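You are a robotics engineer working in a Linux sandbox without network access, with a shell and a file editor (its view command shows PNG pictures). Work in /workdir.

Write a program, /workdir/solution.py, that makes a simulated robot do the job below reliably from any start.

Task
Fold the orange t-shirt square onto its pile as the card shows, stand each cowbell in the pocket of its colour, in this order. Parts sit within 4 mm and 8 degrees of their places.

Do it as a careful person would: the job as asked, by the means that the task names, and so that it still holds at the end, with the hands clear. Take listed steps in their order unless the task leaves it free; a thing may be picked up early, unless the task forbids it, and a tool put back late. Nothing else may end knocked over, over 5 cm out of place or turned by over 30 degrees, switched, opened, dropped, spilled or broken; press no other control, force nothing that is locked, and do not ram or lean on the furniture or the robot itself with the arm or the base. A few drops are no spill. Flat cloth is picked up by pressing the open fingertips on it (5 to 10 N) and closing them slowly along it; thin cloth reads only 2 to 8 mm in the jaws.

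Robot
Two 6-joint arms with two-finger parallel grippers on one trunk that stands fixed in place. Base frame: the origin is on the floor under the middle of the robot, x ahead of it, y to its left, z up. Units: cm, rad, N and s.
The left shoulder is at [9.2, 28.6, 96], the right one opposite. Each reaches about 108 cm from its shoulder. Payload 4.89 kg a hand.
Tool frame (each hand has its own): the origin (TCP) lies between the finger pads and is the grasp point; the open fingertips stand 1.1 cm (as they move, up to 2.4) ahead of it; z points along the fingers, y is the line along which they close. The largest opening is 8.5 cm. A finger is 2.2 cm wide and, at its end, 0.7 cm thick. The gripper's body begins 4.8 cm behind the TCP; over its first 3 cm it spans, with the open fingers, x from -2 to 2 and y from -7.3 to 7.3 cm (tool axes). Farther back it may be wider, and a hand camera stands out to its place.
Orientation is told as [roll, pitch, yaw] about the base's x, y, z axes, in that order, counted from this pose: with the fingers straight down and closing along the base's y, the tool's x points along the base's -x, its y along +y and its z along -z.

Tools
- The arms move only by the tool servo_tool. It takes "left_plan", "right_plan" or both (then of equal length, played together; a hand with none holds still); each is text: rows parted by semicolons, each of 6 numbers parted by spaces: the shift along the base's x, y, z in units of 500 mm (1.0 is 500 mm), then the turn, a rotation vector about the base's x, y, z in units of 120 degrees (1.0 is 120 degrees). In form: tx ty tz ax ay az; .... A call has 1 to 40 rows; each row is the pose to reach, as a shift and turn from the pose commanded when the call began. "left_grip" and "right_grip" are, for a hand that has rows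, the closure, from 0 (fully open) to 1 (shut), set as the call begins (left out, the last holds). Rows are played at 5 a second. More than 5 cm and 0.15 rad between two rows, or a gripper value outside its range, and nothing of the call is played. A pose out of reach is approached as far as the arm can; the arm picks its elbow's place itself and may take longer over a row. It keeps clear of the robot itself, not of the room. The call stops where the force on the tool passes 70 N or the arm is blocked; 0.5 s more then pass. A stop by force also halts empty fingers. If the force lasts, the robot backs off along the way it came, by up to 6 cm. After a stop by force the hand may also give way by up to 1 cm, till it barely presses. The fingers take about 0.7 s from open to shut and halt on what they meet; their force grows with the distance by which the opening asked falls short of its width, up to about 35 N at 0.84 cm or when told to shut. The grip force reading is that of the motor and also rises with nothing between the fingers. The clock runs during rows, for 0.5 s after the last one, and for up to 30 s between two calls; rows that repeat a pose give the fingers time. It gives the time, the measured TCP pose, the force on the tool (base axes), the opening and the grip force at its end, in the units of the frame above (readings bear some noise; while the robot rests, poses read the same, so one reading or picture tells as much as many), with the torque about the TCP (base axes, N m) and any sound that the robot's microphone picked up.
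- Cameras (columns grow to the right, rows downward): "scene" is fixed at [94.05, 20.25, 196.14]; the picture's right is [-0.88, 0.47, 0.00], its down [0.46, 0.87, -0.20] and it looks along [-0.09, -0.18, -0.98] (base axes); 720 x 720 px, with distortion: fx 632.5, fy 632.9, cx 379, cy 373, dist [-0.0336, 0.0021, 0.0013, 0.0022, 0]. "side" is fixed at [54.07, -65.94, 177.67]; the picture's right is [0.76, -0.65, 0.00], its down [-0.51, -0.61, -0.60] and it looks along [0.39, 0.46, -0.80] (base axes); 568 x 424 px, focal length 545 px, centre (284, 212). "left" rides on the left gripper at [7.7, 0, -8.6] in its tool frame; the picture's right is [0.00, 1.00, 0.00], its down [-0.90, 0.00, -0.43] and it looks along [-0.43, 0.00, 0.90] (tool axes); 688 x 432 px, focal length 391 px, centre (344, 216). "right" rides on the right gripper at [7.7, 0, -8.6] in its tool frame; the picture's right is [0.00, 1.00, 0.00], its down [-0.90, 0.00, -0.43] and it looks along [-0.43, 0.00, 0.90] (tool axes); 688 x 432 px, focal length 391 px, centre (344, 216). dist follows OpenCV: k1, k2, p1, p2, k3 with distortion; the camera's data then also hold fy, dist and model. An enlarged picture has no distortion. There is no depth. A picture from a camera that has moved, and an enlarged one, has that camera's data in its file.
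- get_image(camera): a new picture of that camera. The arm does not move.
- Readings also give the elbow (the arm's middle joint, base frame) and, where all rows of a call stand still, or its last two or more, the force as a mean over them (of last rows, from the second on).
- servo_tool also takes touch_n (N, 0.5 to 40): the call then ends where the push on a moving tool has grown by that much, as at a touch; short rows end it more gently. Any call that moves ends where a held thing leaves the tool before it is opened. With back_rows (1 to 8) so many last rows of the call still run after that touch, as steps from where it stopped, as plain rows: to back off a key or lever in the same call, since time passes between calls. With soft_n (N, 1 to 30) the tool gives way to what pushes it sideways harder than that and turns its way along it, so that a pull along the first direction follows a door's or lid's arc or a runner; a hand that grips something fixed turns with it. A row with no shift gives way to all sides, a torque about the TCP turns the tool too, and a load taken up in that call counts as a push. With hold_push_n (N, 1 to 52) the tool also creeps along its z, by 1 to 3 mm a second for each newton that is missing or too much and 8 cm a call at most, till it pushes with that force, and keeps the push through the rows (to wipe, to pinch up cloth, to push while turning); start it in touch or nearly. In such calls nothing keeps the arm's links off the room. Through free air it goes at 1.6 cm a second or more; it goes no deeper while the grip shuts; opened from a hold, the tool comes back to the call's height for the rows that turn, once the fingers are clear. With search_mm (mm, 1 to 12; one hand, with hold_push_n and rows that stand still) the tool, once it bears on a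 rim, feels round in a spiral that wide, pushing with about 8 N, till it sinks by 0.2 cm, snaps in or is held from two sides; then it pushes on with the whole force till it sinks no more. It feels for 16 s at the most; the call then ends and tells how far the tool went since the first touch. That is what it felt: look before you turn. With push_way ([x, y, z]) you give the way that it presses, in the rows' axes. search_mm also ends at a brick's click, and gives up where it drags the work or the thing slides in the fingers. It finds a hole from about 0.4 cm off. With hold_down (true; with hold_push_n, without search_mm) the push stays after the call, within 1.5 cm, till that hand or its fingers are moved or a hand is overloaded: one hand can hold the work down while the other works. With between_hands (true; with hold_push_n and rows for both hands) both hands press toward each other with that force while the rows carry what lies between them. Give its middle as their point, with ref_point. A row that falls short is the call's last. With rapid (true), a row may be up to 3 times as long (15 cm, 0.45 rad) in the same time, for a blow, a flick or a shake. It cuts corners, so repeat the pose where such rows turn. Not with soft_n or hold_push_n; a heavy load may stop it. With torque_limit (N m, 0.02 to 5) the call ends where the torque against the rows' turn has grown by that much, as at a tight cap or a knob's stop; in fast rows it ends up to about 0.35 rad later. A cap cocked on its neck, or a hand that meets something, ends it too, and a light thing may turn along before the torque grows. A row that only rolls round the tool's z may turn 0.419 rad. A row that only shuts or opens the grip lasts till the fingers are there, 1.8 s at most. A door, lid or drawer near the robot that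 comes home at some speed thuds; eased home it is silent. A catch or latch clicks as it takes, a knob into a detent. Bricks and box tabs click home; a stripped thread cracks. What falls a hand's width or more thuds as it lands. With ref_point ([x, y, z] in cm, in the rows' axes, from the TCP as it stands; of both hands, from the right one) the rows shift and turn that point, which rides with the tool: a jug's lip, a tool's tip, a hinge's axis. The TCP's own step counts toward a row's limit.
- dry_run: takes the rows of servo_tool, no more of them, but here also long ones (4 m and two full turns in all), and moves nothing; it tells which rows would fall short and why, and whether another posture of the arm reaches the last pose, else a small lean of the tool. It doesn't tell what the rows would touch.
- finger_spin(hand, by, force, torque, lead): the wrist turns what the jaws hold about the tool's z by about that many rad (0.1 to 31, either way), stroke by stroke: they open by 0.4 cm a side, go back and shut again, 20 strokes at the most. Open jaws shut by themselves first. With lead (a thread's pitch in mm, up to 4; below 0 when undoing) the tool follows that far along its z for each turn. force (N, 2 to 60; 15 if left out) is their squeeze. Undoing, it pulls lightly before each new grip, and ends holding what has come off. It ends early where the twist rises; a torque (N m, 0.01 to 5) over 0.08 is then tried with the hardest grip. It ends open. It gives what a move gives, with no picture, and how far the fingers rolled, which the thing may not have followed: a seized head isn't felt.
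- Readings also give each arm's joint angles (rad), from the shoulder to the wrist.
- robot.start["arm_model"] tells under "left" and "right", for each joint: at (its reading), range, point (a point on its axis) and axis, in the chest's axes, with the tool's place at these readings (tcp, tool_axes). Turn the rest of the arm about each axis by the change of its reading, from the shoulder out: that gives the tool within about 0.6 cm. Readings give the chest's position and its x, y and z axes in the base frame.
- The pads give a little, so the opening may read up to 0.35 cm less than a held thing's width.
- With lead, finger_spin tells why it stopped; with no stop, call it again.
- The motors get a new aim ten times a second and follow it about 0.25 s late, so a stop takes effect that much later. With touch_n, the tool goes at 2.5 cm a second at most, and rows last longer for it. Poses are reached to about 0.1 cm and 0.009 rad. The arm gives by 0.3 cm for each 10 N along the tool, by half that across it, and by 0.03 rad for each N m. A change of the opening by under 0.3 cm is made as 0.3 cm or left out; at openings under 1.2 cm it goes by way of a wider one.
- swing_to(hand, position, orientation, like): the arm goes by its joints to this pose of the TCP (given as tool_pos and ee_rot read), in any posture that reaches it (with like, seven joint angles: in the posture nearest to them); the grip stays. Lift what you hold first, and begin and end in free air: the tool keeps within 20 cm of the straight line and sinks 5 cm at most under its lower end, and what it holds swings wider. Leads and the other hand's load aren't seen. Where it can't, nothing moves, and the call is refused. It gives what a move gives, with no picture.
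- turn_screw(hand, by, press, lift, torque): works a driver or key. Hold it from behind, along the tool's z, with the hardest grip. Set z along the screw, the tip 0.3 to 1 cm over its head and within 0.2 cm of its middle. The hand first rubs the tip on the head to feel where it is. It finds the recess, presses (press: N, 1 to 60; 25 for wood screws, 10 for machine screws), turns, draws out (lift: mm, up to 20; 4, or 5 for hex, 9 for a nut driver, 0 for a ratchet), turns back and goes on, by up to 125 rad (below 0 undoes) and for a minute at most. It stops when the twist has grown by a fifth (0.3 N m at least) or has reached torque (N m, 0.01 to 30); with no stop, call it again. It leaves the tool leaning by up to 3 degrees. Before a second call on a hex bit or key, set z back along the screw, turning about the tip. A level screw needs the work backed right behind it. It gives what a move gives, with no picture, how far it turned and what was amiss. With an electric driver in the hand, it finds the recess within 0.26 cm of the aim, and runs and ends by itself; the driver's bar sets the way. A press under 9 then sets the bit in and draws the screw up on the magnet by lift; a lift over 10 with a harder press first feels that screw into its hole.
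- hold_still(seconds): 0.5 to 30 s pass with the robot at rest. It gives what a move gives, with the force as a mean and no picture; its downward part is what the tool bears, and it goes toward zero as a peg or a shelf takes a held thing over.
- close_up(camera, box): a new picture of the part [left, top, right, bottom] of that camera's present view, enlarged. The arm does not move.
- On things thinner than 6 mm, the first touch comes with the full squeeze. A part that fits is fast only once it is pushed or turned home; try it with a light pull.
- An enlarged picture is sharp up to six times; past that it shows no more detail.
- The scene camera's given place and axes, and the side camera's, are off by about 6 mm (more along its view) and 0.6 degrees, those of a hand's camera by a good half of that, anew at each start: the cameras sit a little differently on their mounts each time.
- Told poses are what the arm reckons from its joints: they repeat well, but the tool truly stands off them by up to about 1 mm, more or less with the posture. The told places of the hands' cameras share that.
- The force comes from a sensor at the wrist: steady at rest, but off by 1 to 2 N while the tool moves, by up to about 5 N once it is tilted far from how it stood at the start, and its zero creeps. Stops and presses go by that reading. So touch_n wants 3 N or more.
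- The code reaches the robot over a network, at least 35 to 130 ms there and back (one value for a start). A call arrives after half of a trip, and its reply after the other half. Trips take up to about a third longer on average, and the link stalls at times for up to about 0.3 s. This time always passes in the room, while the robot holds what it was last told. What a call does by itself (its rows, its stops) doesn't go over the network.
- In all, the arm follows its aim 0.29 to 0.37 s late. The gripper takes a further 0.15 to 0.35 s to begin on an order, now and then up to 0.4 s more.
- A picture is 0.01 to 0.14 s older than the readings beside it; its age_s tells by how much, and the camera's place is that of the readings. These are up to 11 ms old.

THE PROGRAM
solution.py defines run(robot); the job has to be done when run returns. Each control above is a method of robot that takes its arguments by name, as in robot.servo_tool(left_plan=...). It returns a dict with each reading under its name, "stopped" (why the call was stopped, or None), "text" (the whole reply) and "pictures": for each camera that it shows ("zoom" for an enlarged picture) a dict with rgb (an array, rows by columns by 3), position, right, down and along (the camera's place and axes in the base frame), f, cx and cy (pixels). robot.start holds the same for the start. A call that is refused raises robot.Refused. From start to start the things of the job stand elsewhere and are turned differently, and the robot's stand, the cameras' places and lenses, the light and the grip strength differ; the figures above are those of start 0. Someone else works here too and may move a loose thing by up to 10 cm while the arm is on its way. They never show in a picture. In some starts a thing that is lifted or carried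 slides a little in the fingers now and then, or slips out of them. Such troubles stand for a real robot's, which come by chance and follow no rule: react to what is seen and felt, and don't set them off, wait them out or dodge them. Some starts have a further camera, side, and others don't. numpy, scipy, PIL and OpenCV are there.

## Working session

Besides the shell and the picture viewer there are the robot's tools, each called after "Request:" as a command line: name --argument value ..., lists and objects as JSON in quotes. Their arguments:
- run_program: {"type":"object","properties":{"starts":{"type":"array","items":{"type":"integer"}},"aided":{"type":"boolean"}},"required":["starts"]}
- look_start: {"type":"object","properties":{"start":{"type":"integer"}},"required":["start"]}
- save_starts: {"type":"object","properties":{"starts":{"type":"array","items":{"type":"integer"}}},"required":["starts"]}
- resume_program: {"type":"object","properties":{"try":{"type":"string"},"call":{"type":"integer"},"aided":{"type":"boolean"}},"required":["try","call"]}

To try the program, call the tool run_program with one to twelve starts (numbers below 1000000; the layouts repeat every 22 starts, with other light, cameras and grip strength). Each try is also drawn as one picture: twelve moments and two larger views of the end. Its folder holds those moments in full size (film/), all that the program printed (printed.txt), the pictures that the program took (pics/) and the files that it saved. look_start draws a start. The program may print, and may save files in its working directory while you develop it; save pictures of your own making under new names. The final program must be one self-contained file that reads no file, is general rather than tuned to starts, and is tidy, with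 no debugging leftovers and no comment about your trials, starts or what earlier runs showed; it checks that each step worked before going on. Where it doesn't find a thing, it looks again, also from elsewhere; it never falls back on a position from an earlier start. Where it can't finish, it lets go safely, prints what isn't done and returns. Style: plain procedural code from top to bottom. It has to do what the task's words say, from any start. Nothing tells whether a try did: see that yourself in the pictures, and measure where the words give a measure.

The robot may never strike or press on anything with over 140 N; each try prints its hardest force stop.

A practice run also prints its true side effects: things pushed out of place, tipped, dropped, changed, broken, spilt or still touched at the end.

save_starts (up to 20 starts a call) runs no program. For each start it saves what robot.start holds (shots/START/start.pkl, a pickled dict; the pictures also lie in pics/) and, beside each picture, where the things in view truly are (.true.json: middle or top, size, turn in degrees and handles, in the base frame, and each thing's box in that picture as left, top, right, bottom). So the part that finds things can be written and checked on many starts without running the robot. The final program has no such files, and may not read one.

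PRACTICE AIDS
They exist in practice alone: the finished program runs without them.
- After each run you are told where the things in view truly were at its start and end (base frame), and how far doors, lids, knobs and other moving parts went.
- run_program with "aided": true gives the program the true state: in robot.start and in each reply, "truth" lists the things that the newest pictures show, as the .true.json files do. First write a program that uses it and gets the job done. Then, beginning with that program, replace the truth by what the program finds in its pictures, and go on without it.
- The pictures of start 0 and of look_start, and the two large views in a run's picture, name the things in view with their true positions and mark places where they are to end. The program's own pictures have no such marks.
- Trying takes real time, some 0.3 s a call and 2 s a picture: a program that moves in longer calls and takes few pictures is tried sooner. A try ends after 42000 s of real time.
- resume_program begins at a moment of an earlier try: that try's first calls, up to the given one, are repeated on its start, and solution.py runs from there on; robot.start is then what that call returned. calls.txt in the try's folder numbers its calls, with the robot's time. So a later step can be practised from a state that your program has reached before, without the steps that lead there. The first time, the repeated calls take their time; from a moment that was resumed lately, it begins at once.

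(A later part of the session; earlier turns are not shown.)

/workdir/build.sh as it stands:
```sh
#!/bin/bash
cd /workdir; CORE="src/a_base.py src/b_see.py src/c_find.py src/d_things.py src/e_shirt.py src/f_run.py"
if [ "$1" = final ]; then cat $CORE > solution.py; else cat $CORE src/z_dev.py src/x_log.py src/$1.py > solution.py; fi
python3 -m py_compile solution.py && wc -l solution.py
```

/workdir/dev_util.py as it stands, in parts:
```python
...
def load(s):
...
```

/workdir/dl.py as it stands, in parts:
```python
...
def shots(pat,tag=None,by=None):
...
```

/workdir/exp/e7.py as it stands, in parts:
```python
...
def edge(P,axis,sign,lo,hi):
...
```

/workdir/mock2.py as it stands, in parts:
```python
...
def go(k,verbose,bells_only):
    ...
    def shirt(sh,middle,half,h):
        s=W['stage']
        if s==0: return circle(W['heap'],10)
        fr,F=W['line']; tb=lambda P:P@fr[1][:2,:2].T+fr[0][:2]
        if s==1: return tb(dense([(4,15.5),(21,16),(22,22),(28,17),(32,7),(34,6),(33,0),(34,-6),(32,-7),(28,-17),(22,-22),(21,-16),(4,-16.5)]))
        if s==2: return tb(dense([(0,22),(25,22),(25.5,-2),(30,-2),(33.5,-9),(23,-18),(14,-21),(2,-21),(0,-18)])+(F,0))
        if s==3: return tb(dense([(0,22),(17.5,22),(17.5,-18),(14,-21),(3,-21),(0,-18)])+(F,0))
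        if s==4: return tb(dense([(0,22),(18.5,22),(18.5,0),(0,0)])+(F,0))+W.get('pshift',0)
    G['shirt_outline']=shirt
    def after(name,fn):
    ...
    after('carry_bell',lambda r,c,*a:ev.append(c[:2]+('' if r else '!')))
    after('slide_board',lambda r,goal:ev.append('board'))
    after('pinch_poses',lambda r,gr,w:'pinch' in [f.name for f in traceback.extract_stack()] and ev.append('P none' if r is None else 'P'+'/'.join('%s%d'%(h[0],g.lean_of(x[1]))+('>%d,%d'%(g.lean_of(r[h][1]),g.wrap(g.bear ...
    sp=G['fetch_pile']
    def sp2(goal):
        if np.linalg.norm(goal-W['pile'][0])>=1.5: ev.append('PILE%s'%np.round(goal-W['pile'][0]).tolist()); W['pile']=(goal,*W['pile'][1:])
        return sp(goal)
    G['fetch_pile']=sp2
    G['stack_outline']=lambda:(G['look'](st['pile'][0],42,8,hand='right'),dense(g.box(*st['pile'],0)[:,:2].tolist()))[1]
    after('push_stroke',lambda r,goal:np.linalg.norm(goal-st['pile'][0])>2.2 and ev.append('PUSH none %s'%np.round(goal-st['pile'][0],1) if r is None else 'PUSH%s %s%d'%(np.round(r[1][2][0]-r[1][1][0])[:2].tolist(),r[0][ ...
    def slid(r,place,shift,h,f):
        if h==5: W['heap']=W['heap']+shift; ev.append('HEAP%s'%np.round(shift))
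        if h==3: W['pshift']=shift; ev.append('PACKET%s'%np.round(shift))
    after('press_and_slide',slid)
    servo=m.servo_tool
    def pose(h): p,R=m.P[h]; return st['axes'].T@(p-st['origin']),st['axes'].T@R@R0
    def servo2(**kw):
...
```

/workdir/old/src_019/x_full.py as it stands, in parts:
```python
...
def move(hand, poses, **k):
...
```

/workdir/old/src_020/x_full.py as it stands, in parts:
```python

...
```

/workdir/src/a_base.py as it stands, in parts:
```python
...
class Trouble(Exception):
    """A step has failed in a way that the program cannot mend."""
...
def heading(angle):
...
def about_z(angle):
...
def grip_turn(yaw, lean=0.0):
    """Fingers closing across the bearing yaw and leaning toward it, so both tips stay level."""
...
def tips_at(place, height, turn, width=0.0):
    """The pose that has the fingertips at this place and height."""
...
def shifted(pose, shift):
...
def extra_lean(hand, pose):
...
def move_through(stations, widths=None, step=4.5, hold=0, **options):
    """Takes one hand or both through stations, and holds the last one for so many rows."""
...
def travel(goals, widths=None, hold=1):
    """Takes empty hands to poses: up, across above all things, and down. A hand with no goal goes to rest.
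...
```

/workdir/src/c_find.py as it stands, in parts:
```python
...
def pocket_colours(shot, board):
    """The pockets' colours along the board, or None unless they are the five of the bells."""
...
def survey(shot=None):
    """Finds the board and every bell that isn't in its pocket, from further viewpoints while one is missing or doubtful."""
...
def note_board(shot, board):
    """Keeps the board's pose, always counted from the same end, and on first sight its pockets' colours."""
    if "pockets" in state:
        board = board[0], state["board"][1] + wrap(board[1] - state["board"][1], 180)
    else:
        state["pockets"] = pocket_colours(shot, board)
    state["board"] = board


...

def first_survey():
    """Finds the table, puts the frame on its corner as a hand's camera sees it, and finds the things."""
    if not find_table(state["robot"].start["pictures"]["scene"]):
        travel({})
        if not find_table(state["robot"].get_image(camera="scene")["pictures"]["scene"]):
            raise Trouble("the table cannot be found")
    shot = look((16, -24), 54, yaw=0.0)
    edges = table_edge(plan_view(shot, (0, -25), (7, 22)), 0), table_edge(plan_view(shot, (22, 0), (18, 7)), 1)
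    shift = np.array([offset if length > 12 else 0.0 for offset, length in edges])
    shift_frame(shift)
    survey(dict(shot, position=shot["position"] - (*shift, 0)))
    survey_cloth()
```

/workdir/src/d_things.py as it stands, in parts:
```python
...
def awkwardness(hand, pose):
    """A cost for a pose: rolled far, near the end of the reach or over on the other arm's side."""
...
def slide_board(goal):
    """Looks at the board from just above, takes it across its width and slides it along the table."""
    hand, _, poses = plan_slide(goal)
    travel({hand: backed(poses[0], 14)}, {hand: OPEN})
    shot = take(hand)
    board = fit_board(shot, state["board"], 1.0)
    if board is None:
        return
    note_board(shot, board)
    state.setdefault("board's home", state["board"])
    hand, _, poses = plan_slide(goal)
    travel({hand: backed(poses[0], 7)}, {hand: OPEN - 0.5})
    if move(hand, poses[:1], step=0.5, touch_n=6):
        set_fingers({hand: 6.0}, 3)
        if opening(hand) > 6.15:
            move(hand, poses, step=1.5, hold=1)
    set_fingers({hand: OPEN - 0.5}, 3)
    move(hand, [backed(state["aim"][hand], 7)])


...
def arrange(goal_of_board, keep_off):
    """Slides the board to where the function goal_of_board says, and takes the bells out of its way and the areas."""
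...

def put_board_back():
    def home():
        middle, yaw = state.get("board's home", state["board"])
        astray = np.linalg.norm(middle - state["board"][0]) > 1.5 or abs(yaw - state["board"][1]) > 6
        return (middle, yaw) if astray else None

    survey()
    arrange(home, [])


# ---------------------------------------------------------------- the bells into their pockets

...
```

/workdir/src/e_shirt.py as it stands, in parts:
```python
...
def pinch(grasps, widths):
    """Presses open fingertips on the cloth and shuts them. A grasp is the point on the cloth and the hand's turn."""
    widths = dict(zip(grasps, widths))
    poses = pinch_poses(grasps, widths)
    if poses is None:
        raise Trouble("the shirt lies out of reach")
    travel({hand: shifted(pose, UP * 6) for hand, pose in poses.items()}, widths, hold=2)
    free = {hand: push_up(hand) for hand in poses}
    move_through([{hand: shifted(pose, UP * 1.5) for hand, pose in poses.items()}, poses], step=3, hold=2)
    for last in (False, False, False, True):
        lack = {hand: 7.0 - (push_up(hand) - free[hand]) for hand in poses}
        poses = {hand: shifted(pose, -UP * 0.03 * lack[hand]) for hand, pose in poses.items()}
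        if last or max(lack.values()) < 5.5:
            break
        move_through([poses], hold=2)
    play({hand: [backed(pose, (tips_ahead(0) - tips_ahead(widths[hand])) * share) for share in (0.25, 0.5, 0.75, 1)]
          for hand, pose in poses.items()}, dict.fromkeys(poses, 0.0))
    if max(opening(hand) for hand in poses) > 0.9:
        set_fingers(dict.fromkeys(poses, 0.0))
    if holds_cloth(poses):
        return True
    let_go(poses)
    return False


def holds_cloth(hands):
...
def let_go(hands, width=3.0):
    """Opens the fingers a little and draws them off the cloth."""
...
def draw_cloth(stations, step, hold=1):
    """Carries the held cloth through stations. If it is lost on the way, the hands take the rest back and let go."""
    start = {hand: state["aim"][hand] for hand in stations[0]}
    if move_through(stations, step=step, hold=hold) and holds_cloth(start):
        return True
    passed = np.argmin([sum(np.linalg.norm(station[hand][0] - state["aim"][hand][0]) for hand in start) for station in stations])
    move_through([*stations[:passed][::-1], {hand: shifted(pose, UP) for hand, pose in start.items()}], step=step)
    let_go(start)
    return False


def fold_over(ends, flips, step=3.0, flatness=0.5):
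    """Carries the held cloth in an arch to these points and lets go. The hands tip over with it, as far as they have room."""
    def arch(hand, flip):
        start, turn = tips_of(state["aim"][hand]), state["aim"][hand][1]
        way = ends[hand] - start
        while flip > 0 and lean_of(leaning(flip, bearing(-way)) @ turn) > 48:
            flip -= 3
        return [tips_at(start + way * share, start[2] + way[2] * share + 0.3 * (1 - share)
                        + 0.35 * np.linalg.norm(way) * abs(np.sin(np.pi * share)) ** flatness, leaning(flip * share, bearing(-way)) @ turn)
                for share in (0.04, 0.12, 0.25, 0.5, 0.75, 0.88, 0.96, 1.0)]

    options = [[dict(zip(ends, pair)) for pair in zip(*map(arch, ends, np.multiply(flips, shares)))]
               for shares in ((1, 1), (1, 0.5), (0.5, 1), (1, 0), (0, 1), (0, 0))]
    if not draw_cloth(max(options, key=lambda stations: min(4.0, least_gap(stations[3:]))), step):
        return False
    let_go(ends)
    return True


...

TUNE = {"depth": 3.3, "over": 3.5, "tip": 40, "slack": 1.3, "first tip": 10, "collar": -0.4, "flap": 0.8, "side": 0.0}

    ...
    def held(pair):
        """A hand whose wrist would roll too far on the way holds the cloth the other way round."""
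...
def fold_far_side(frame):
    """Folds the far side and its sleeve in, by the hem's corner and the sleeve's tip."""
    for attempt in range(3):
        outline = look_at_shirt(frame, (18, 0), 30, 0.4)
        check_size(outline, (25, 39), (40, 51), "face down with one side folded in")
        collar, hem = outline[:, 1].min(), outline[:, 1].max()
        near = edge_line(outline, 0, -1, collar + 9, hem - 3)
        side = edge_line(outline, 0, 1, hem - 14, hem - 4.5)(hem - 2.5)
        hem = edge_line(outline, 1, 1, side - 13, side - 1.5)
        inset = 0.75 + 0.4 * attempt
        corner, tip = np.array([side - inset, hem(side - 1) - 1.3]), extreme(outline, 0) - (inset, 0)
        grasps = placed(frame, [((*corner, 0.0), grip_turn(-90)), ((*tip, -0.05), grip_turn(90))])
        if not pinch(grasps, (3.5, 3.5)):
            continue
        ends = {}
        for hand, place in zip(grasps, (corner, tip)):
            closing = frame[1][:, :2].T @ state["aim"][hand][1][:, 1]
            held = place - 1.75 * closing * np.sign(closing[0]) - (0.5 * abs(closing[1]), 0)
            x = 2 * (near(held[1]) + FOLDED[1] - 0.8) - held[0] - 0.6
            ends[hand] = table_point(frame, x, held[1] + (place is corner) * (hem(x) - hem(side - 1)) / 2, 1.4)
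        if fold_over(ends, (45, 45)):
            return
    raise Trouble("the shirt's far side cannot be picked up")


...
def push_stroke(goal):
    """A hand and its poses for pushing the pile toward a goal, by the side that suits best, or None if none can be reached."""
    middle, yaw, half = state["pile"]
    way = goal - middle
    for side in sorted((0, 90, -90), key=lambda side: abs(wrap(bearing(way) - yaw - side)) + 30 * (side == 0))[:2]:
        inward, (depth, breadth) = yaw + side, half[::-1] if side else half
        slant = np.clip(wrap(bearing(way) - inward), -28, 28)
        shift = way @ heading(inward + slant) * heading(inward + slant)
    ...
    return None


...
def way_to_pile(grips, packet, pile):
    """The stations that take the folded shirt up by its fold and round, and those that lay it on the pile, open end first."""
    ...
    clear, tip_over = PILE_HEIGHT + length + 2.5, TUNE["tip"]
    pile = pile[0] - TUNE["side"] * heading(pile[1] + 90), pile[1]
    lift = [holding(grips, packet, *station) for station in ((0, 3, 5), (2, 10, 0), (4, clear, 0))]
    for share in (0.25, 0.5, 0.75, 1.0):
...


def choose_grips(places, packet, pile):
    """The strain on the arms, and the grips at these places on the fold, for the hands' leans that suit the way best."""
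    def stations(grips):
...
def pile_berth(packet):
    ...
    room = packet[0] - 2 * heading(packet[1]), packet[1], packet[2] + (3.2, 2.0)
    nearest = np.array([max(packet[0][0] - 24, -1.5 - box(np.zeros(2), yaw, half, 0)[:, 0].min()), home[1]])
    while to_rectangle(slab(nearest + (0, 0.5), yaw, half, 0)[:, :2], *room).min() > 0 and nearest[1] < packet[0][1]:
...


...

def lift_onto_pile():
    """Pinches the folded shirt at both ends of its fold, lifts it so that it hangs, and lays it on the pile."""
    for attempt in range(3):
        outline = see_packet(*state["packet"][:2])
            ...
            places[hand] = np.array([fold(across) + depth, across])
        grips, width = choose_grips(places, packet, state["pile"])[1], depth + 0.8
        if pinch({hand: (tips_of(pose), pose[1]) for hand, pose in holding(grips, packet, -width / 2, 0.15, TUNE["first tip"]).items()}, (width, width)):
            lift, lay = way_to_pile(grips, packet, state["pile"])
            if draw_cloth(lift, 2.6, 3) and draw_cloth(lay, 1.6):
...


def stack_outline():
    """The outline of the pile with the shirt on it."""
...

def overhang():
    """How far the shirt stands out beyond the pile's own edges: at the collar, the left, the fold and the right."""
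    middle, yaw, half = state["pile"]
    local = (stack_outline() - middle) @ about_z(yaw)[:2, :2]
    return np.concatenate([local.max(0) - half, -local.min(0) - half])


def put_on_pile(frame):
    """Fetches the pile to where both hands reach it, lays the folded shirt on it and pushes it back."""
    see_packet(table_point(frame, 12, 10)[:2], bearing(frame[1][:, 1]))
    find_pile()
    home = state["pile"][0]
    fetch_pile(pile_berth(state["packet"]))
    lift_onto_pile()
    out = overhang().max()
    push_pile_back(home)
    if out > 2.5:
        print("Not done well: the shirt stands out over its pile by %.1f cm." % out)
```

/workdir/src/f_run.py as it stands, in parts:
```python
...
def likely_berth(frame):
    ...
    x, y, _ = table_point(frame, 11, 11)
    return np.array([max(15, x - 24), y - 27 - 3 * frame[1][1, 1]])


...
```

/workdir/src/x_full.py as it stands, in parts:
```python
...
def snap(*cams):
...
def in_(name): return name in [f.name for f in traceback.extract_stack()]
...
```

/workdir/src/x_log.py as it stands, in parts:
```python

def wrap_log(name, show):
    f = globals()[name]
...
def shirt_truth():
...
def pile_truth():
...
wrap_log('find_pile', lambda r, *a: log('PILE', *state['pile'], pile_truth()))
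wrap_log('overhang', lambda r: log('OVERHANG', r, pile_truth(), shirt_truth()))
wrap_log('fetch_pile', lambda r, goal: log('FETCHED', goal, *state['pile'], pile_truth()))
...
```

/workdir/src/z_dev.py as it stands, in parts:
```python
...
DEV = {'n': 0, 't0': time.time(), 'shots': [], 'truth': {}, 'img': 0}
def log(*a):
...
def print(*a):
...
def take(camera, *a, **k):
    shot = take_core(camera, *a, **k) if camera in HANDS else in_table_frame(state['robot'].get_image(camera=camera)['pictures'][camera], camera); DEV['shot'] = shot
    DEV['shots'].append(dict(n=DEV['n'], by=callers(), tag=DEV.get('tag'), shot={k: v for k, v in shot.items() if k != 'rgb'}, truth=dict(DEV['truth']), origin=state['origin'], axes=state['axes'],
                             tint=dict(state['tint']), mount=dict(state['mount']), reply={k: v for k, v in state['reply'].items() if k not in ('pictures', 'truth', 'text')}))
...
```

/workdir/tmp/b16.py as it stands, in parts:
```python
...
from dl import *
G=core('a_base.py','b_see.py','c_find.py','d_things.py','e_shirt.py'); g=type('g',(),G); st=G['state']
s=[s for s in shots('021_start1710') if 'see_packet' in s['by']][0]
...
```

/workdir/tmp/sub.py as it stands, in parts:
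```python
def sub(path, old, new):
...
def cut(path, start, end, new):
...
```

View /workdir/tmp/a.jpg

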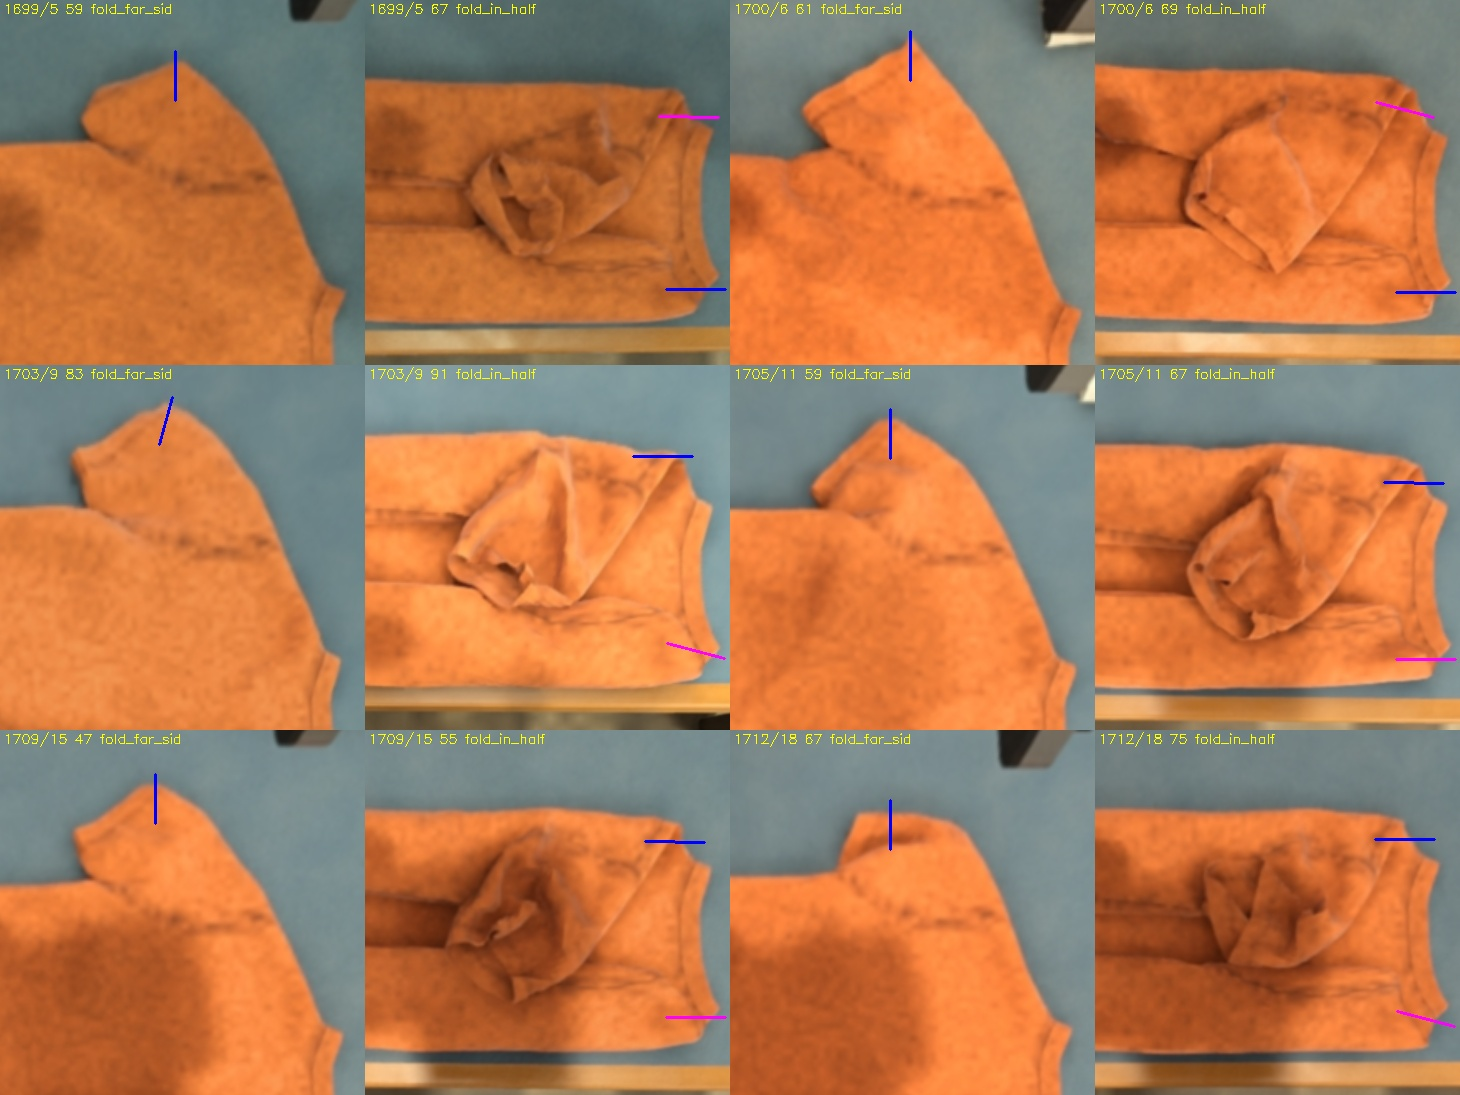

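```bash
cd /workdir; for d in runs/019*; do echo -n "$d "; grep -hE '^(OVERHANG|PUSHED|END|PAT)' $d/log.txt | python3 -c "
import sys,re
for l in sys.stdin:
    m=re.search(r\"'top_z': ([0-9.]+)\",l); c=re.search(r\"'centre': \[[^]]*, ([0-9.]+)\]\",l); o=re.search(r\"([0-9.]+)\]\], 'lies\",l)
    if m: print(l.split()[0],m.group(1),c.group(1),o.group(1),end=' | ')
print()"; done; grep -A14 'def pat' old/src_019/x_full.py; grep -hE '^SHIRT' runs/019_start165[0-4]/log.txt | cut -c1-30 | head -0; python3 - <<'EOF'
import pickle,glob
for d in sorted(glob.glob('/workdir/runs/019*')):
    out=[]
    for s in pickle.load(open(d+'/shots.pkl','rb')):
        t=s['truth'].get('orange t-shirt')
        if t and 'look_at_shirt' in s['by']: out.append('%s %.1f/%.1f'%(s['by'].split('<')[-1][:9],t['top_z']-74,t['centre'][2]-74))
    print(d[-4:],*out)
EOF
```

```text
runs/019_start1650 OVERHANG 82.5 5.5 7.6 | PUSHED 82.5 5.4 7.5 | END 82.5 5.4 7.5 | 
runs/019_start1651 OVERHANG 82.2 5.5 7.3 | PUSHED 82.2 5.5 7.3 | END 82.2 5.5 7.3 | 
runs/019_start1652 OVERHANG 81.9 5.5 7.3 | PUSHED 81.8 5.4 7.3 | END 81.8 5.4 7.3 | 
runs/019_start1653 OVERHANG 82.7 5.7 5.4 | PUSHED 82.7 5.7 5.4 | END 82.7 5.7 5.4 | 
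runs/019_start1654 OVERHANG 81.6 5.4 6.9 | PUSHED 81.6 5.4 6.9 | END 81.6 5.4 6.9 | 
runs/019_start1657 OVERHANG 81.7 5.5 7.0 | PUSHED 81.7 5.4 7.0 | END 81.7 5.4 7.0 | 
runs/019_start1658 OVERHANG 82.0 5.5 7.1 | PUSHED 82.0 5.5 7.1 | END 82.0 5.5 7.1 | 
runs/019_start1660 OVERHANG 82.2 5.4 7.7 | PUSHED 82.1 5.3 7.6 | END 82.1 5.3 7.6 | 
runs/019_start1662 OVERHANG 81.6 5.3 7.0 | PUSHED 81.6 5.3 7.0 | END 81.6 5.3 7.0 | 
runs/019_start1663 OVERHANG 82.1 5.5 5.4 | PUSHED 82.1 5.5 5.4 | END 82.1 5.5 5.4 | 
runs/019_start1664 END 79.9 1.5 0.7 | 
runs/019_start1669 OVERHANG 81.9 5.5 7.3 | PUSHED 81.9 5.5 7.3 | END 81.9 5.5 7.3 | 
def pat(r):
    if not TUNE.get('pat'): return
    middle, yaw, half = state['pile']
    for k, across in enumerate((-2.4, 2.4)):
        place = middle + about_z(yaw)[:2, :2] @ (2.4 - half[0], across); turn = grip_turn(yaw)
        if k == 0: travel({'right': tips_at(place, 11, turn, OPEN)}, {'right': OPEN})
        else: move('right', [tips_at(place, 10, turn, OPEN)])
        move('right', [tips_at(place, 4.0, turn, OPEN)], step=0.5, touch_n=TUNE['pat'])
        move('right', [tips_at(place, 10, turn, OPEN)], step=2)
after('overhang', pat)
after('draw_cloth', lambda r, *a: in_('lift_onto_pile') and snap('scene', 'side'))
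after('put_on_pile', lambda r, frame: peek(state['pile'][0], None, 'right', 34, 50))
move_core = move; DEV['carries'] = 0
def move(hand, poses, **k):
    if sys._getframe(1).f_code.co_name == 'carry_bell' and k.get('hold') == 1 and in_('seat_bells') and not in_('set_aside') and TUNE.get('drops', 1):
1650 lay_face_ 3.6/0.9 fold_far_ 3.5/0.6 fold_in_h 3.7/0.8 see_packe 5.3/1.5 see_packe 5.3/1.5
1651 lay_face_ 3.5/0.9 fold_far_ 3.0/0.7 fold_in_h 3.5/0.8 see_packe 5.0/1.6 see_packe 5.0/1.6
1652 lay_face_ 3.6/0.8 fold_far_ 3.2/0.7 fold_in_h 3.7/0.8 see_packe 4.1/1.4 see_packe 4.1/1.4
1653 lay_face_ 3.4/0.8 fold_far_ 3.6/0.7 fold_in_h 3.7/0.9 see_packe 4.4/1.7 see_packe 4.4/1.7
1654 lay_face_ 3.6/0.8 fold_far_ 2.9/0.7 fold_in_h 4.4/0.8 see_packe 3.8/1.4 see_packe 3.8/1.4
1657 lay_face_ 3.4/0.8 fold_far_ 2.9/0.7 fold_in_h 4.1/0.8 fold_in_h 3.9/0.8 see_packe 4.2/1.5 see_packe 4.2/1.5
1658 lay_face_ 3.6/0.8 fold_far_ 2.7/0.7 fold_in_h 4.2/0.8 see_packe 4.6/1.4 see_packe 4.6/1.4
1660 lay_face_ 3.8/0.8 fold_far_ 3.1/0.6 fold_in_h 3.8/0.8 see_packe 4.6/1.5 see_packe 4.6/1.5
1662 lay_face_ 3.6/0.8 fold_far_ 2.9/0.6 fold_in_h 3.6/0.8 see_packe 4.3/1.3 see_packe 4.3/1.3
1663 lay_face_ 4.1/0.9 fold_far_ 3.4/0.6 fold_in_h 4.5/0.9 see_packe 4.8/1.5 see_packe 4.8/1.5
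1664
1669 lay_face_ 3.2/0.8 fold_far_ 3.7/0.7 fold_in_h 3.7/0.8 see_packe 3.7/1.4 see_packe 3.7/1.4
```

```bash
cd /workdir; cat > tmp/ed.py <<'EOF'
from sub import *
sub('e_shirt.py','''    if holds_cloth(poses):
        return True
''','''    if holds_cloth(poses):
        state["way back"] = [{hand: shifted(state["aim"][hand], UP) for hand in poses}]
        return True
''')
cut('e_shirt.py','''    start = {hand: state["aim"][hand] for hand in stations[0]}
    if move_through(stations, step=step, hold=hold)''','''def fold_over''','''    hands = list(stations[0])
    if move_through(stations, step=step, hold=hold) and holds_cloth(hands):
        state["way back"] = stations[::-1] + state["way back"]
        return True
    passed = np.argmin([sum(np.linalg.norm(station[hand][0] - state["aim"][hand][0]) for hand in hands) for station in stations])
    move_through(stations[:passed][::-1] + state["way back"], step=step)
    let_go(hands)
    return False


''')
sub('e_shirt.py','''FOLDED[1] - 0.8) - held[0] - 0.6''','''FOLDED[1] - TUNE["narrow"]) - held[0]''')
sub('e_shirt.py','''"side": 0.0}''','''"narrow": 1.6, "square": 1.0}''')
sub('e_shirt.py','''    pile = pile[0] - TUNE["side"] * heading(pile[1] + 90), pile[1]
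''','')
sub('e_shirt.py','''def lift_onto_pile():
    """Pinches the folded shirt at both ends of its fold, lifts it so that it hangs, and lays it on the pile."""
''','''def lift_onto_pile(frame):
    """Pinches the folded shirt at both ends of its fold, lifts it so that it hangs, and lays it on the pile.

    The side that was folded in last opens a little as it hangs, so it is aimed to lie a little inside the pile's edge.
    """
    middle, yaw, _ = state["pile"]
    target = middle + (0.15 - 0.4 * np.linalg.det(frame[1])) * heading(yaw + 90), yaw
''')
sub('e_shirt.py','''choose_grips(places, packet, state["pile"])[1]''','''choose_grips(places, packet, target)[1]''')
sub('e_shirt.py','''way_to_pile(grips, packet, state["pile"])''','''way_to_pile(grips, packet, target)''')
sub('e_shirt.py','''max(packet[0][0] - 24,''','''max(packet[0][0] - 17,''')
sub('f_run.py','''max(15, x - 24)''','''max(15, x - 17)''')
sub('e_shirt.py','''-28, 28)''','''-34, 34)''')
cut('e_shirt.py','def overhang():','def put_on_pile','''def overhang():
    """How far the shirt stands out beyond the pile's edges at the most, the place where it does, and the bearing inward from there."""
    middle, yaw, half = state["pile"]
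    outline = stack_outline()
    beyond = [(outline - middle) @ heading(yaw + 90 * side) - half[side % 2] for side in range(4)]
    side = np.argmax(np.max(beyond, 1))
    return beyond[side].max(), outline[beyond[side] > beyond[side].max() - 0.4].mean(0), yaw + 90 * side + 180


def square_up():
    """Nudges in, with shut fingers, what stands out beyond the pile's edges. Returns how far the shirt still stands out."""
    for last in (False, False, True):
        out, place, inward = overhang()
        if last or out < TUNE["square"]:
            return out
        along = (place - state["pile"][0]) @ heading(inward + 90)
        place = place - (along - np.clip(along, -7.5, 7.5)) * heading(inward + 90)
        ways = [(hand, [tips_at(place + ahead * heading(inward), PILE_HEIGHT - 0.9, grip_turn(inward + turn)) for ahead in (-3.0, out - 1.5, -2.5)])
                for hand in HANDS for turn in (0, 180)]
        hand, poses = min(ways, key=lambda way: extra_lean(way[0], way[1][0]) + awkwardness(way[0], way[1][0]))
        travel({hand: shifted(poses[0], UP * 5)}, {hand: 0.0})
        move(hand, poses, step=0.8)


''')
sub('e_shirt.py','''    lift_onto_pile()
    out = overhang().max()
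''','''    lift_onto_pile(frame)
    out = square_up()
''')
sub('d_things.py','''    state.setdefault("board's home", state["board"])
''','')
cut('d_things.py','def put_board_back():','# ---------------------------------------------------------------- the bells into','''def put_board_back(slack=1.5):
    """Looks the things over, and slides the board to where it stood at first if it is off by more than the slack."""
    def home():
        middle, yaw = state["board's home"]
        astray = np.linalg.norm(middle - state["board"][0]) > slack or abs(yaw - state["board"][1]) > 5 * slack
        return (middle, yaw) if astray else None

    survey()
    arrange(home, [])


''')
sub('d_things.py','''            return
        survey()
    raise Trouble("these cowbells''','''            return
        put_board_back(4.0)
    raise Trouble("these cowbells''')
sub('c_find.py','''        state["pockets"] = pocket_colours(shot, board)
''','''        state["pockets"], state["board's home"] = pocket_colours(shot, board), board
''')
sub('c_find.py','''and on first sight its pockets' colours."""''','''and on first sight its home and its pockets' colours."""''')
sub('x_log.py','''wrap_log('overhang', lambda r: log('OVERHANG', r, pile_truth(), shirt_truth()))''','''def keep_stack(r): DEV['stack'] = r
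wrap_log('stack_outline', keep_stack)
def show_over(r):
    middle, yaw, half = state['pile']; local = (DEV['stack'] - middle) @ about_z(yaw)[:2, :2]
    log('OVERHANG', np.concatenate([local.max(0) - half, -local.min(0) - half]), 'at', (r[1] - middle) @ about_z(yaw)[:2, :2], pile_truth(), shirt_truth())
wrap_log('overhang', show_over)''')
sub('x_log.py','''def wrap_log(name, show):''','''def wrap_log(name, show):''')
sub('z_dev.py','''    DEV['shots'].append(''','''    DEV['shots'].append(''')
sub('x_full.py','''after('draw_cloth', lambda r, *a: in_('lift_onto_pile') and snap('scene', 'side'))
''','')
EOF
PYTHONPATH=tmp python3 tmp/ed.py
sed -i 's/(17.5,22),(17.5,-18)/(17,22),(17,-18)/; s/(18.5,22),(18.5,0)/(18,22),(18,0)/' mock2.py
sed -i "s/dense(g.box(\*st\['pile'\],0)\[:,:2\].tolist()))\[1\]/dense(g.box(*st['pile'],0)[:,:2].tolist())+(1.8*g.heading(st['pile'][1]+90*W.setdefault('oh',[1,-1,0]).pop(0)) if len(W.get('oh',[0,0]))>1 else 0))[1]/" mock2.py
python3 mock2.py -d 5 | cut -c1-300; grep -E 'OVERH|square|showfail|Traceback' tmp/mock_start5/log.txt | cut -c1-170;  ./par.sh $(seq 0 21) | sed 's/calls, cpu [0-9]*//; s/ board go si re gr bl//' | cut -c1-330
```

```text
== 5 sim 334 s, 281 calls, cpu 6: line -58.3 m1 front 2.6 s0.1 si re Pl15/r15 X0/0 Pl32/r12 X0/0 X0/0 X0/0 Pl0/r0 X0/0 Pl10>7,0/r38 X0/0 GRIPS strain 0.6 pile [15.0, -97.0] 9 l lean 23 cam 90 r lean 0 cam -90 Pl25/r9 X0/0 X0/0 go si re gr bl 
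WORKPLACE [0.0, -58.31, 0.0] 1.0 2.6 pile [15.0, -97.0] 9.0 [10.9, 9.1] {'depth': 3.3, 'over': 3.5, 'tip': 40, 'slack': 1.3, 'first tip': 10, 'collar': -0.4, 'flap': 0.8,
showfail overhang KeyError('stack')
078 travel<square_up<put_on_pile t=189.4 real=4   | l [-4.0, -8.3, 27.0] F[0, 0, 0] w3.00 g0 | r [12.9, -83.3, 8.2] F[0, 0, 0] w0.30 g0
079 square_up<put_on_pile<fold_shirt t=193.2 real=4   | r [13.0, -83.8, 3.2] F[0, 0, 0] w0.30 g0
showfail overhang KeyError('stack')
083 travel<square_up<put_on_pile t=202.0 real=4   | l [-4.0, -8.3, 27.0] F[0, 0, 0] w3.00 g0 | r [17.2, -110.7, 8.2] F[0, 0, 0] w0.30 g0
084 square_up<put_on_pile<fold_shirt t=205.8 real=4   | r [17.1, -110.2, 3.2] F[0, 0, 0] w0.30 g0
showfail overhang KeyError('stack')
== 0 sim 398 s, 340 : line -59.5 m1 front 2.6 s2.5 go re board Pl15/r15 X0/0 Pl32/r12 X12/4 X0/0 X2/0 Pl0/r0>9,0 X0/0 Pl38/r10>7,0 X0/0 PILE[-5.0, 14.0] GRIPS strain 1.4 pile [14.0, -85.0] 14 l lean 36 cam 90 r lean 0 cam 90 Pl37/r9 X0/0 X0/0 PUSH[5.0, -14.0] r38 
== 1 sim 437 s, 364 : line -52.8 m1 front 2.6 s1.7 re gr bl board Pl15/r15 X0/0 Pl32/r12 X0/0 X0/7 X0/0 Pl0/r0 X0/0 Pl38/r10>7,0 X0/0 PILE[-5.0, 14.0] GRIPS strain 0.9 pile [14.0, -77.0] -8 l lean 36 cam 90 r lean 0 cam 90 Pl37/r9 X0/0 X0/0 PUSH[5.0, -14.0] r37 
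== 2 sim 409 s, 340 : line -47.9 m1 front 2.6 s2.5 go si board Pl15/r15 X0/0 Pl32/r12 X10/4 X0/0 X0/0 Pl0/r0>9,0 X0/0 Pl38/r10>7,0 X0/0 PILE[-4.0, 23.0] GRIPS strain 0.9 pile [11.0, -71.0] -1 l lean 36 cam 90 r lean 0 cam 90 Pl37/r9 X0/0 X0/0 PUSH[4.0, -23.0] r38 
== 3 sim 498 s, 405 : line -34.1 m-1 front 2.6 s2.1 go si re bl board Pl15/r15>27,-30 X0/4 Pr32/l12 X0/10 X0/0 X0/0 Pr0/l0 X0/0 Pr38/l10>7,0 X16/0 PILE[-5.0, 30.0] GRIPS strain 1.4 pile [10.0, -67.0] -7 l lean 36 cam -90 r lean 0 cam -90 Pl37/r9 X0/0 X0/0 PUSH[5.0, -30.0] r37 
== 4 sim 415 s, 342 : line -53.0 m1 front 1.6 s9.3 gr bl board Pl15/r15 X0/0 Pl32/r12>24,15 X20/16 X0/0 X10/0 Pl0>17,0/r0>29,-30 X0/0 Pl38/r10>7,0 X0/0 PILE[-11.0, 33.0] GRIPS strain 5.0 pile [10.0, -68.0] -2 l lean 36 cam 90 r lean 0 cam 90 Pl37/r9 X0/6 X0/0 PUSH[11.0, -33.0] r37 
== 5 sim 332 s, 278 : line -58.3 m1 front 2.6 s0.1 si re Pl15/r15 X0/0 Pl32/r12 X0/0 X0/0 X0/0 Pl0/r0 X0/0 Pl10>7,0/r38 X0/0 GRIPS strain 0.6 pile [15.0, -97.0] 9 l lean 23 cam 90 r lean 0 cam -90 Pl25/r9 X0/0 X0/0 go si re gr bl 
== 6 sim 372 s, 318 : line -52.4 m1 front 2.6 s0.1 re bl board Pl15/r15 X0/0 Pl32/r12 X0/0 X0/0 X0/0 Pl0/r0 X0/0 Pl10/r38>44,0 X0/0 GRIPS strain 1.0 pile [18.0, -92.0] 15 l lean 36 cam 90 r lean 0 cam 90 Pl37/r9 X0/0 X0/0 
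== 7 sim 392 s, 340 : line -52.5 m1 front 2.6 s1.5 re bl board Pl15/r15 X0/0 Pl32/r12 X2/0 X0/0 X0/0 Pl0/r0 X0/0 Pl38/r10>7,0 X0/0 PILE[-6.0, 24.0] GRIPS strain 0.9 pile [12.0, -71.0] -22 l lean 36 cam 90 r lean 0 cam 90 Pl37/r9 X0/0 X0/0 PUSH[5.0, -25.0] r37 
== 8 sim 436 s, 358 : line -46.3 m1 front 2.6 s1.4 go re board Pl15/r15 X0/0 Pl32/r12 X0/0 X0/4 X0/0 Pl0/r0 X0/0 Pl38/r10>7,0 X0/0 PILE[-9.0, 22.0] GRIPS strain 0.9 pile [12.0, -66.0] -32 l lean 23 cam 90 r lean 12 cam 90 Pl25/r15 X0/0 X0/0 PUSH[1.0, -23.0] r37 PUSH[7.0, 3.0] r38 PUSH[0.0, -3.0] r37 
== 9 sim 466 s, 386 : line -53.9 m1 front 1.8 s6.8 go re gr bl board Pl15/r15 X0/0 Pl32/r12>24,0 X18/12 X0/0 X10/0 Pl0>12,0/r0>23,-30 X0/0 Pl38/r10>7,0 X0/0 PILE[-9.0, 32.0] GRIPS strain 2.8 pile [9.0, -69.0] 0 l lean 36 cam 90 r lean 0 cam 90 Pl37/r9 X0/4 X0/0 PUSH[9.0, -32.0] r37 
== 10 sim 474 s, 384 : line -41.8 m1 front 2.6 s1.7 go si re gr board Pl15>21,0/r15 X2/0 Pl32/r12 X0/0 X0/6 X0/0 Pl0/r0 X0/0 Pl38/r10>7,0 X0/0 PILE[-6.0, 28.0] GRIPS strain 0.9 pile [12.0, -60.0] -24 l lean 23 cam 90 r lean 12 cam 90 Pl25/r15 X0/0 X0/0 PUSH[5.0, -28.0] r37 
== 11 sim 415 s, 340 : line -53.9 m1 front 2.6 s1.7 re bl board Pl15/r15 X0/0 Pl32/r12 X0/0 X0/7 X0/0 Pl0/r0 X0/0 Pl38/r10>7,0 X0/0 PILE[-4.0, 25.0] GRIPS strain 0.9 pile [12.0, -79.0] -9 l lean 36 cam 90 r lean 0 cam 90 Pl37/r9 X0/0 X0/0 PUSH[4.0, -25.0] r38 
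== 12 sim 403 s, 324 : line -43.5 m1 front 2.6 s1.7 re board Pl15/r15 X0/0 Pl32/r12 X0/0 X0/7 X0/0 Pl0/r0 X0/0 Pl38/r10>7,0 X0/0 PILE[-9.0, 32.0] GRIPS strain 0.9 pile [12.0, -62.0] -22 l lean 23 cam 90 r lean 12 cam 90 Pl25/r15 X0/0 X0/0 PUSH[7.0, -33.0] r37 
== 13 sim 496 s, 407 : line -41.2 m-1 front 2.6 s2.1 go re gr bl board Pl15/r15>10,0 X0/6 Pr32/l12 X0/2 X0/0 X0/0 Pr0/l0 X0/0 Pr38/l10>7,0 X16/0 PILE[-10.0, 12.0] GRIPS strain 15.0 pile [12.0, -76.0] 20 l lean 36 cam 90 r lean 0 cam 90 Pl37/r9 X0/0 X24/0 PUSH[10.0, -12.0] r37 
      139 move_through:273<draw_cloth:1407<w:48<spread_shirt:1553 ['left trunk 32']
== 14 sim 533 s, 446 : line -47.0 m-1 front -1.4 s9.0 go si re gr bl board HEAP[-8. 15.] Pl15/r15>32,-29 X20/26 Pr32/l12 X0/38 X20/4 X2/22 Pr0>29,-59/l0 X0/0 Pr38>38,30/l10>7,0 X0/0 PILE[-10.0, 4.0] GRIPS strain 3.0 pile [10.0, -80.0] 5 l lean 36 cam -90 r lean -9 cam -90 Pl37/r14 X0/4 X0/2 PUSH[10.0, -4.0] r37 
== 15 sim 371 s, 318 : line -54.4 m1 front 2.6 s1.7 re board Pl15/r15 X0/0 Pl32/r12 X2/0 X0/7 X0/0 Pl0/r0 X0/0 Pl38/r10>7,0 X0/0 PILE[-5.0, 21.0] GRIPS strain 0.9 pile [13.0, -82.0] 0 l lean 36 cam 90 r lean 0 cam 90 Pl37/r9 X0/0 X0/0 PUSH[5.0, -21.0] r37 
== 16 sim 533 s, 423 : line 44.0 m1 front 0.6 s4.2 go si re gr bl board HEAP[20. 41.] Pl15/r15 X2/0 Pl32/r12 X20/0 X0/0 X6/0 Pl0>9,0/r0 X0/0 Pl38/r10>7,0 X0/0 PILE[16.0, 51.0] GRIPS strain 1.2 pile [36.0, -38.0] 0 l lean 36 cam 90 r lean 0 cam 90 Pl37/r9 X0/0 X0/0 PUSH[-16.0, -51.0] r37 
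== 17 sim 516 s, 404 : line -33.9 m-1 front 2.3 s3.2 go si re gr bl board Pl15>27,0/r15>17,0 X0/4 Pr32/l12 X0/14 X0/0 X0/0 Pr0>12,0/l0 X0/0 Pr38/l10>7,0 X16/0 PILE[-11.0, 28.0] GRIPS strain 0.6 pile [9.0, -66.0] 0 l lean 23 cam 90 r lean 0 cam -90 Pl25/r9 X0/0 X0/0 PUSH[11.0, -28.0] r37 
      209 move_through:273<press_and_slide:1445<w:48<fetch_pile:1668 ['right low -2.4']
      211 move_through:273<press_and_slide:1448<w:48<fetch_pile:1668 ['right low -2.4']
      213 move_through:273<press_and_slide:1449<w:48<fetch_pile:1668 ['right low -0.4']
== 18 sim 405 s, 340 : line -49.7 m1 front 2.6 s1.8 re gr board Pl15/r15 X2/0 Pl32/r12 X8/0 X0/0 X0/0 Pl0/r0 X0/0 Pl38/r10>7,0 X0/0 PILE[-7.0, 21.0] GRIPS strain 0.9 pile [12.0, -72.0] 0 l lean 36 cam 90 r lean 0 cam 90 Pl37/r9 X0/0 X0/0 PUSH[7.0, -21.0] r37 
== 19 sim 449 s, 368 : line -43.8 m1 front 1.7 s7.0 re bl board Pl15/r15 X0/0 Pl32/r12>24,0 X20/12 X0/0 X10/0 Pl0>17,0/r0>23,-30 X0/0 Pl38/r10>7,0 X0/0 PILE[-5.0, 28.0] GRIPS strain 2.6 pile [13.0, -67.0] 29 l lean 36 cam 90 r lean 0 cam 90 Pl37/r9 X0/2 X0/0 PUSH[5.0, -28.0] r37 
== 20 sim 464 s, 382 : line -47.0 m1 front 2.6 s2.4 go si bl board Pl15/r15 X0/0 Pl32/r12>18,0 X10/4 X0/0 X0/0 Pl0/r0>9,0 X0/0 Pl38/r10>7,0 X0/0 PILE[-11.0, 23.0] GRIPS strain 0.9 pile [12.0, -66.0] -6 l lean 36 cam 90 r lean 0 cam 90 Pl37/r9 X0/0 X0/0 PUSH[11.0, -23.0] r37 
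== 21 sim 421 s, 340 : line -50.9 m1 front 2.6 s1.9 go gr board Pl15/r15 X0/0 Pl32/r12 X8/0 X0/0 X0/0 Pl0/r0 X0/0 Pl38/r10>7,0 X0/0 PILE[-6.0, 19.0] GRIPS strain 0.9 pile [12.0, -72.0] 0 l lean 36 cam 90 r lean 0 cam 90 Pl37/r9 X0/0 X0/0 PUSH[6.0, -19.0] r37 
```

```bash
cd /workdir && cat build.sh && wc -l src/*.py && ls runs | tail -15
```

```text
#!/bin/bash
cd /workdir; CORE="src/a_base.py src/b_see.py src/c_find.py src/d_things.py src/e_shirt.py src/f_run.py"
if [ "$1" = final ]; then cat $CORE > solution.py; else cat $CORE src/z_dev.py src/x_log.py src/$1.py > solution.py; fi
python3 -m py_compile solution.py && wc -l solution.py
   339 src/a_base.py
   220 src/b_see.py
   336 src/c_find.py
   446 src/d_things.py
   504 src/e_shirt.py
    85 src/f_run.py
    24 src/x_bells.py
    24 src/x_full.py
    59 src/x_log.py
    26 src/x_pile.py
    41 src/x_survey.py
    68 src/z_dev.py
  2172 total
020_start1691
020_start1692
021_start1697
021_start1699
021_start1700
021_start1703
021_start1705
021_start1707
021_start1708
021_start1709
021_start1710
021_start1711
021_start1712
021_start1714
022_start14
```

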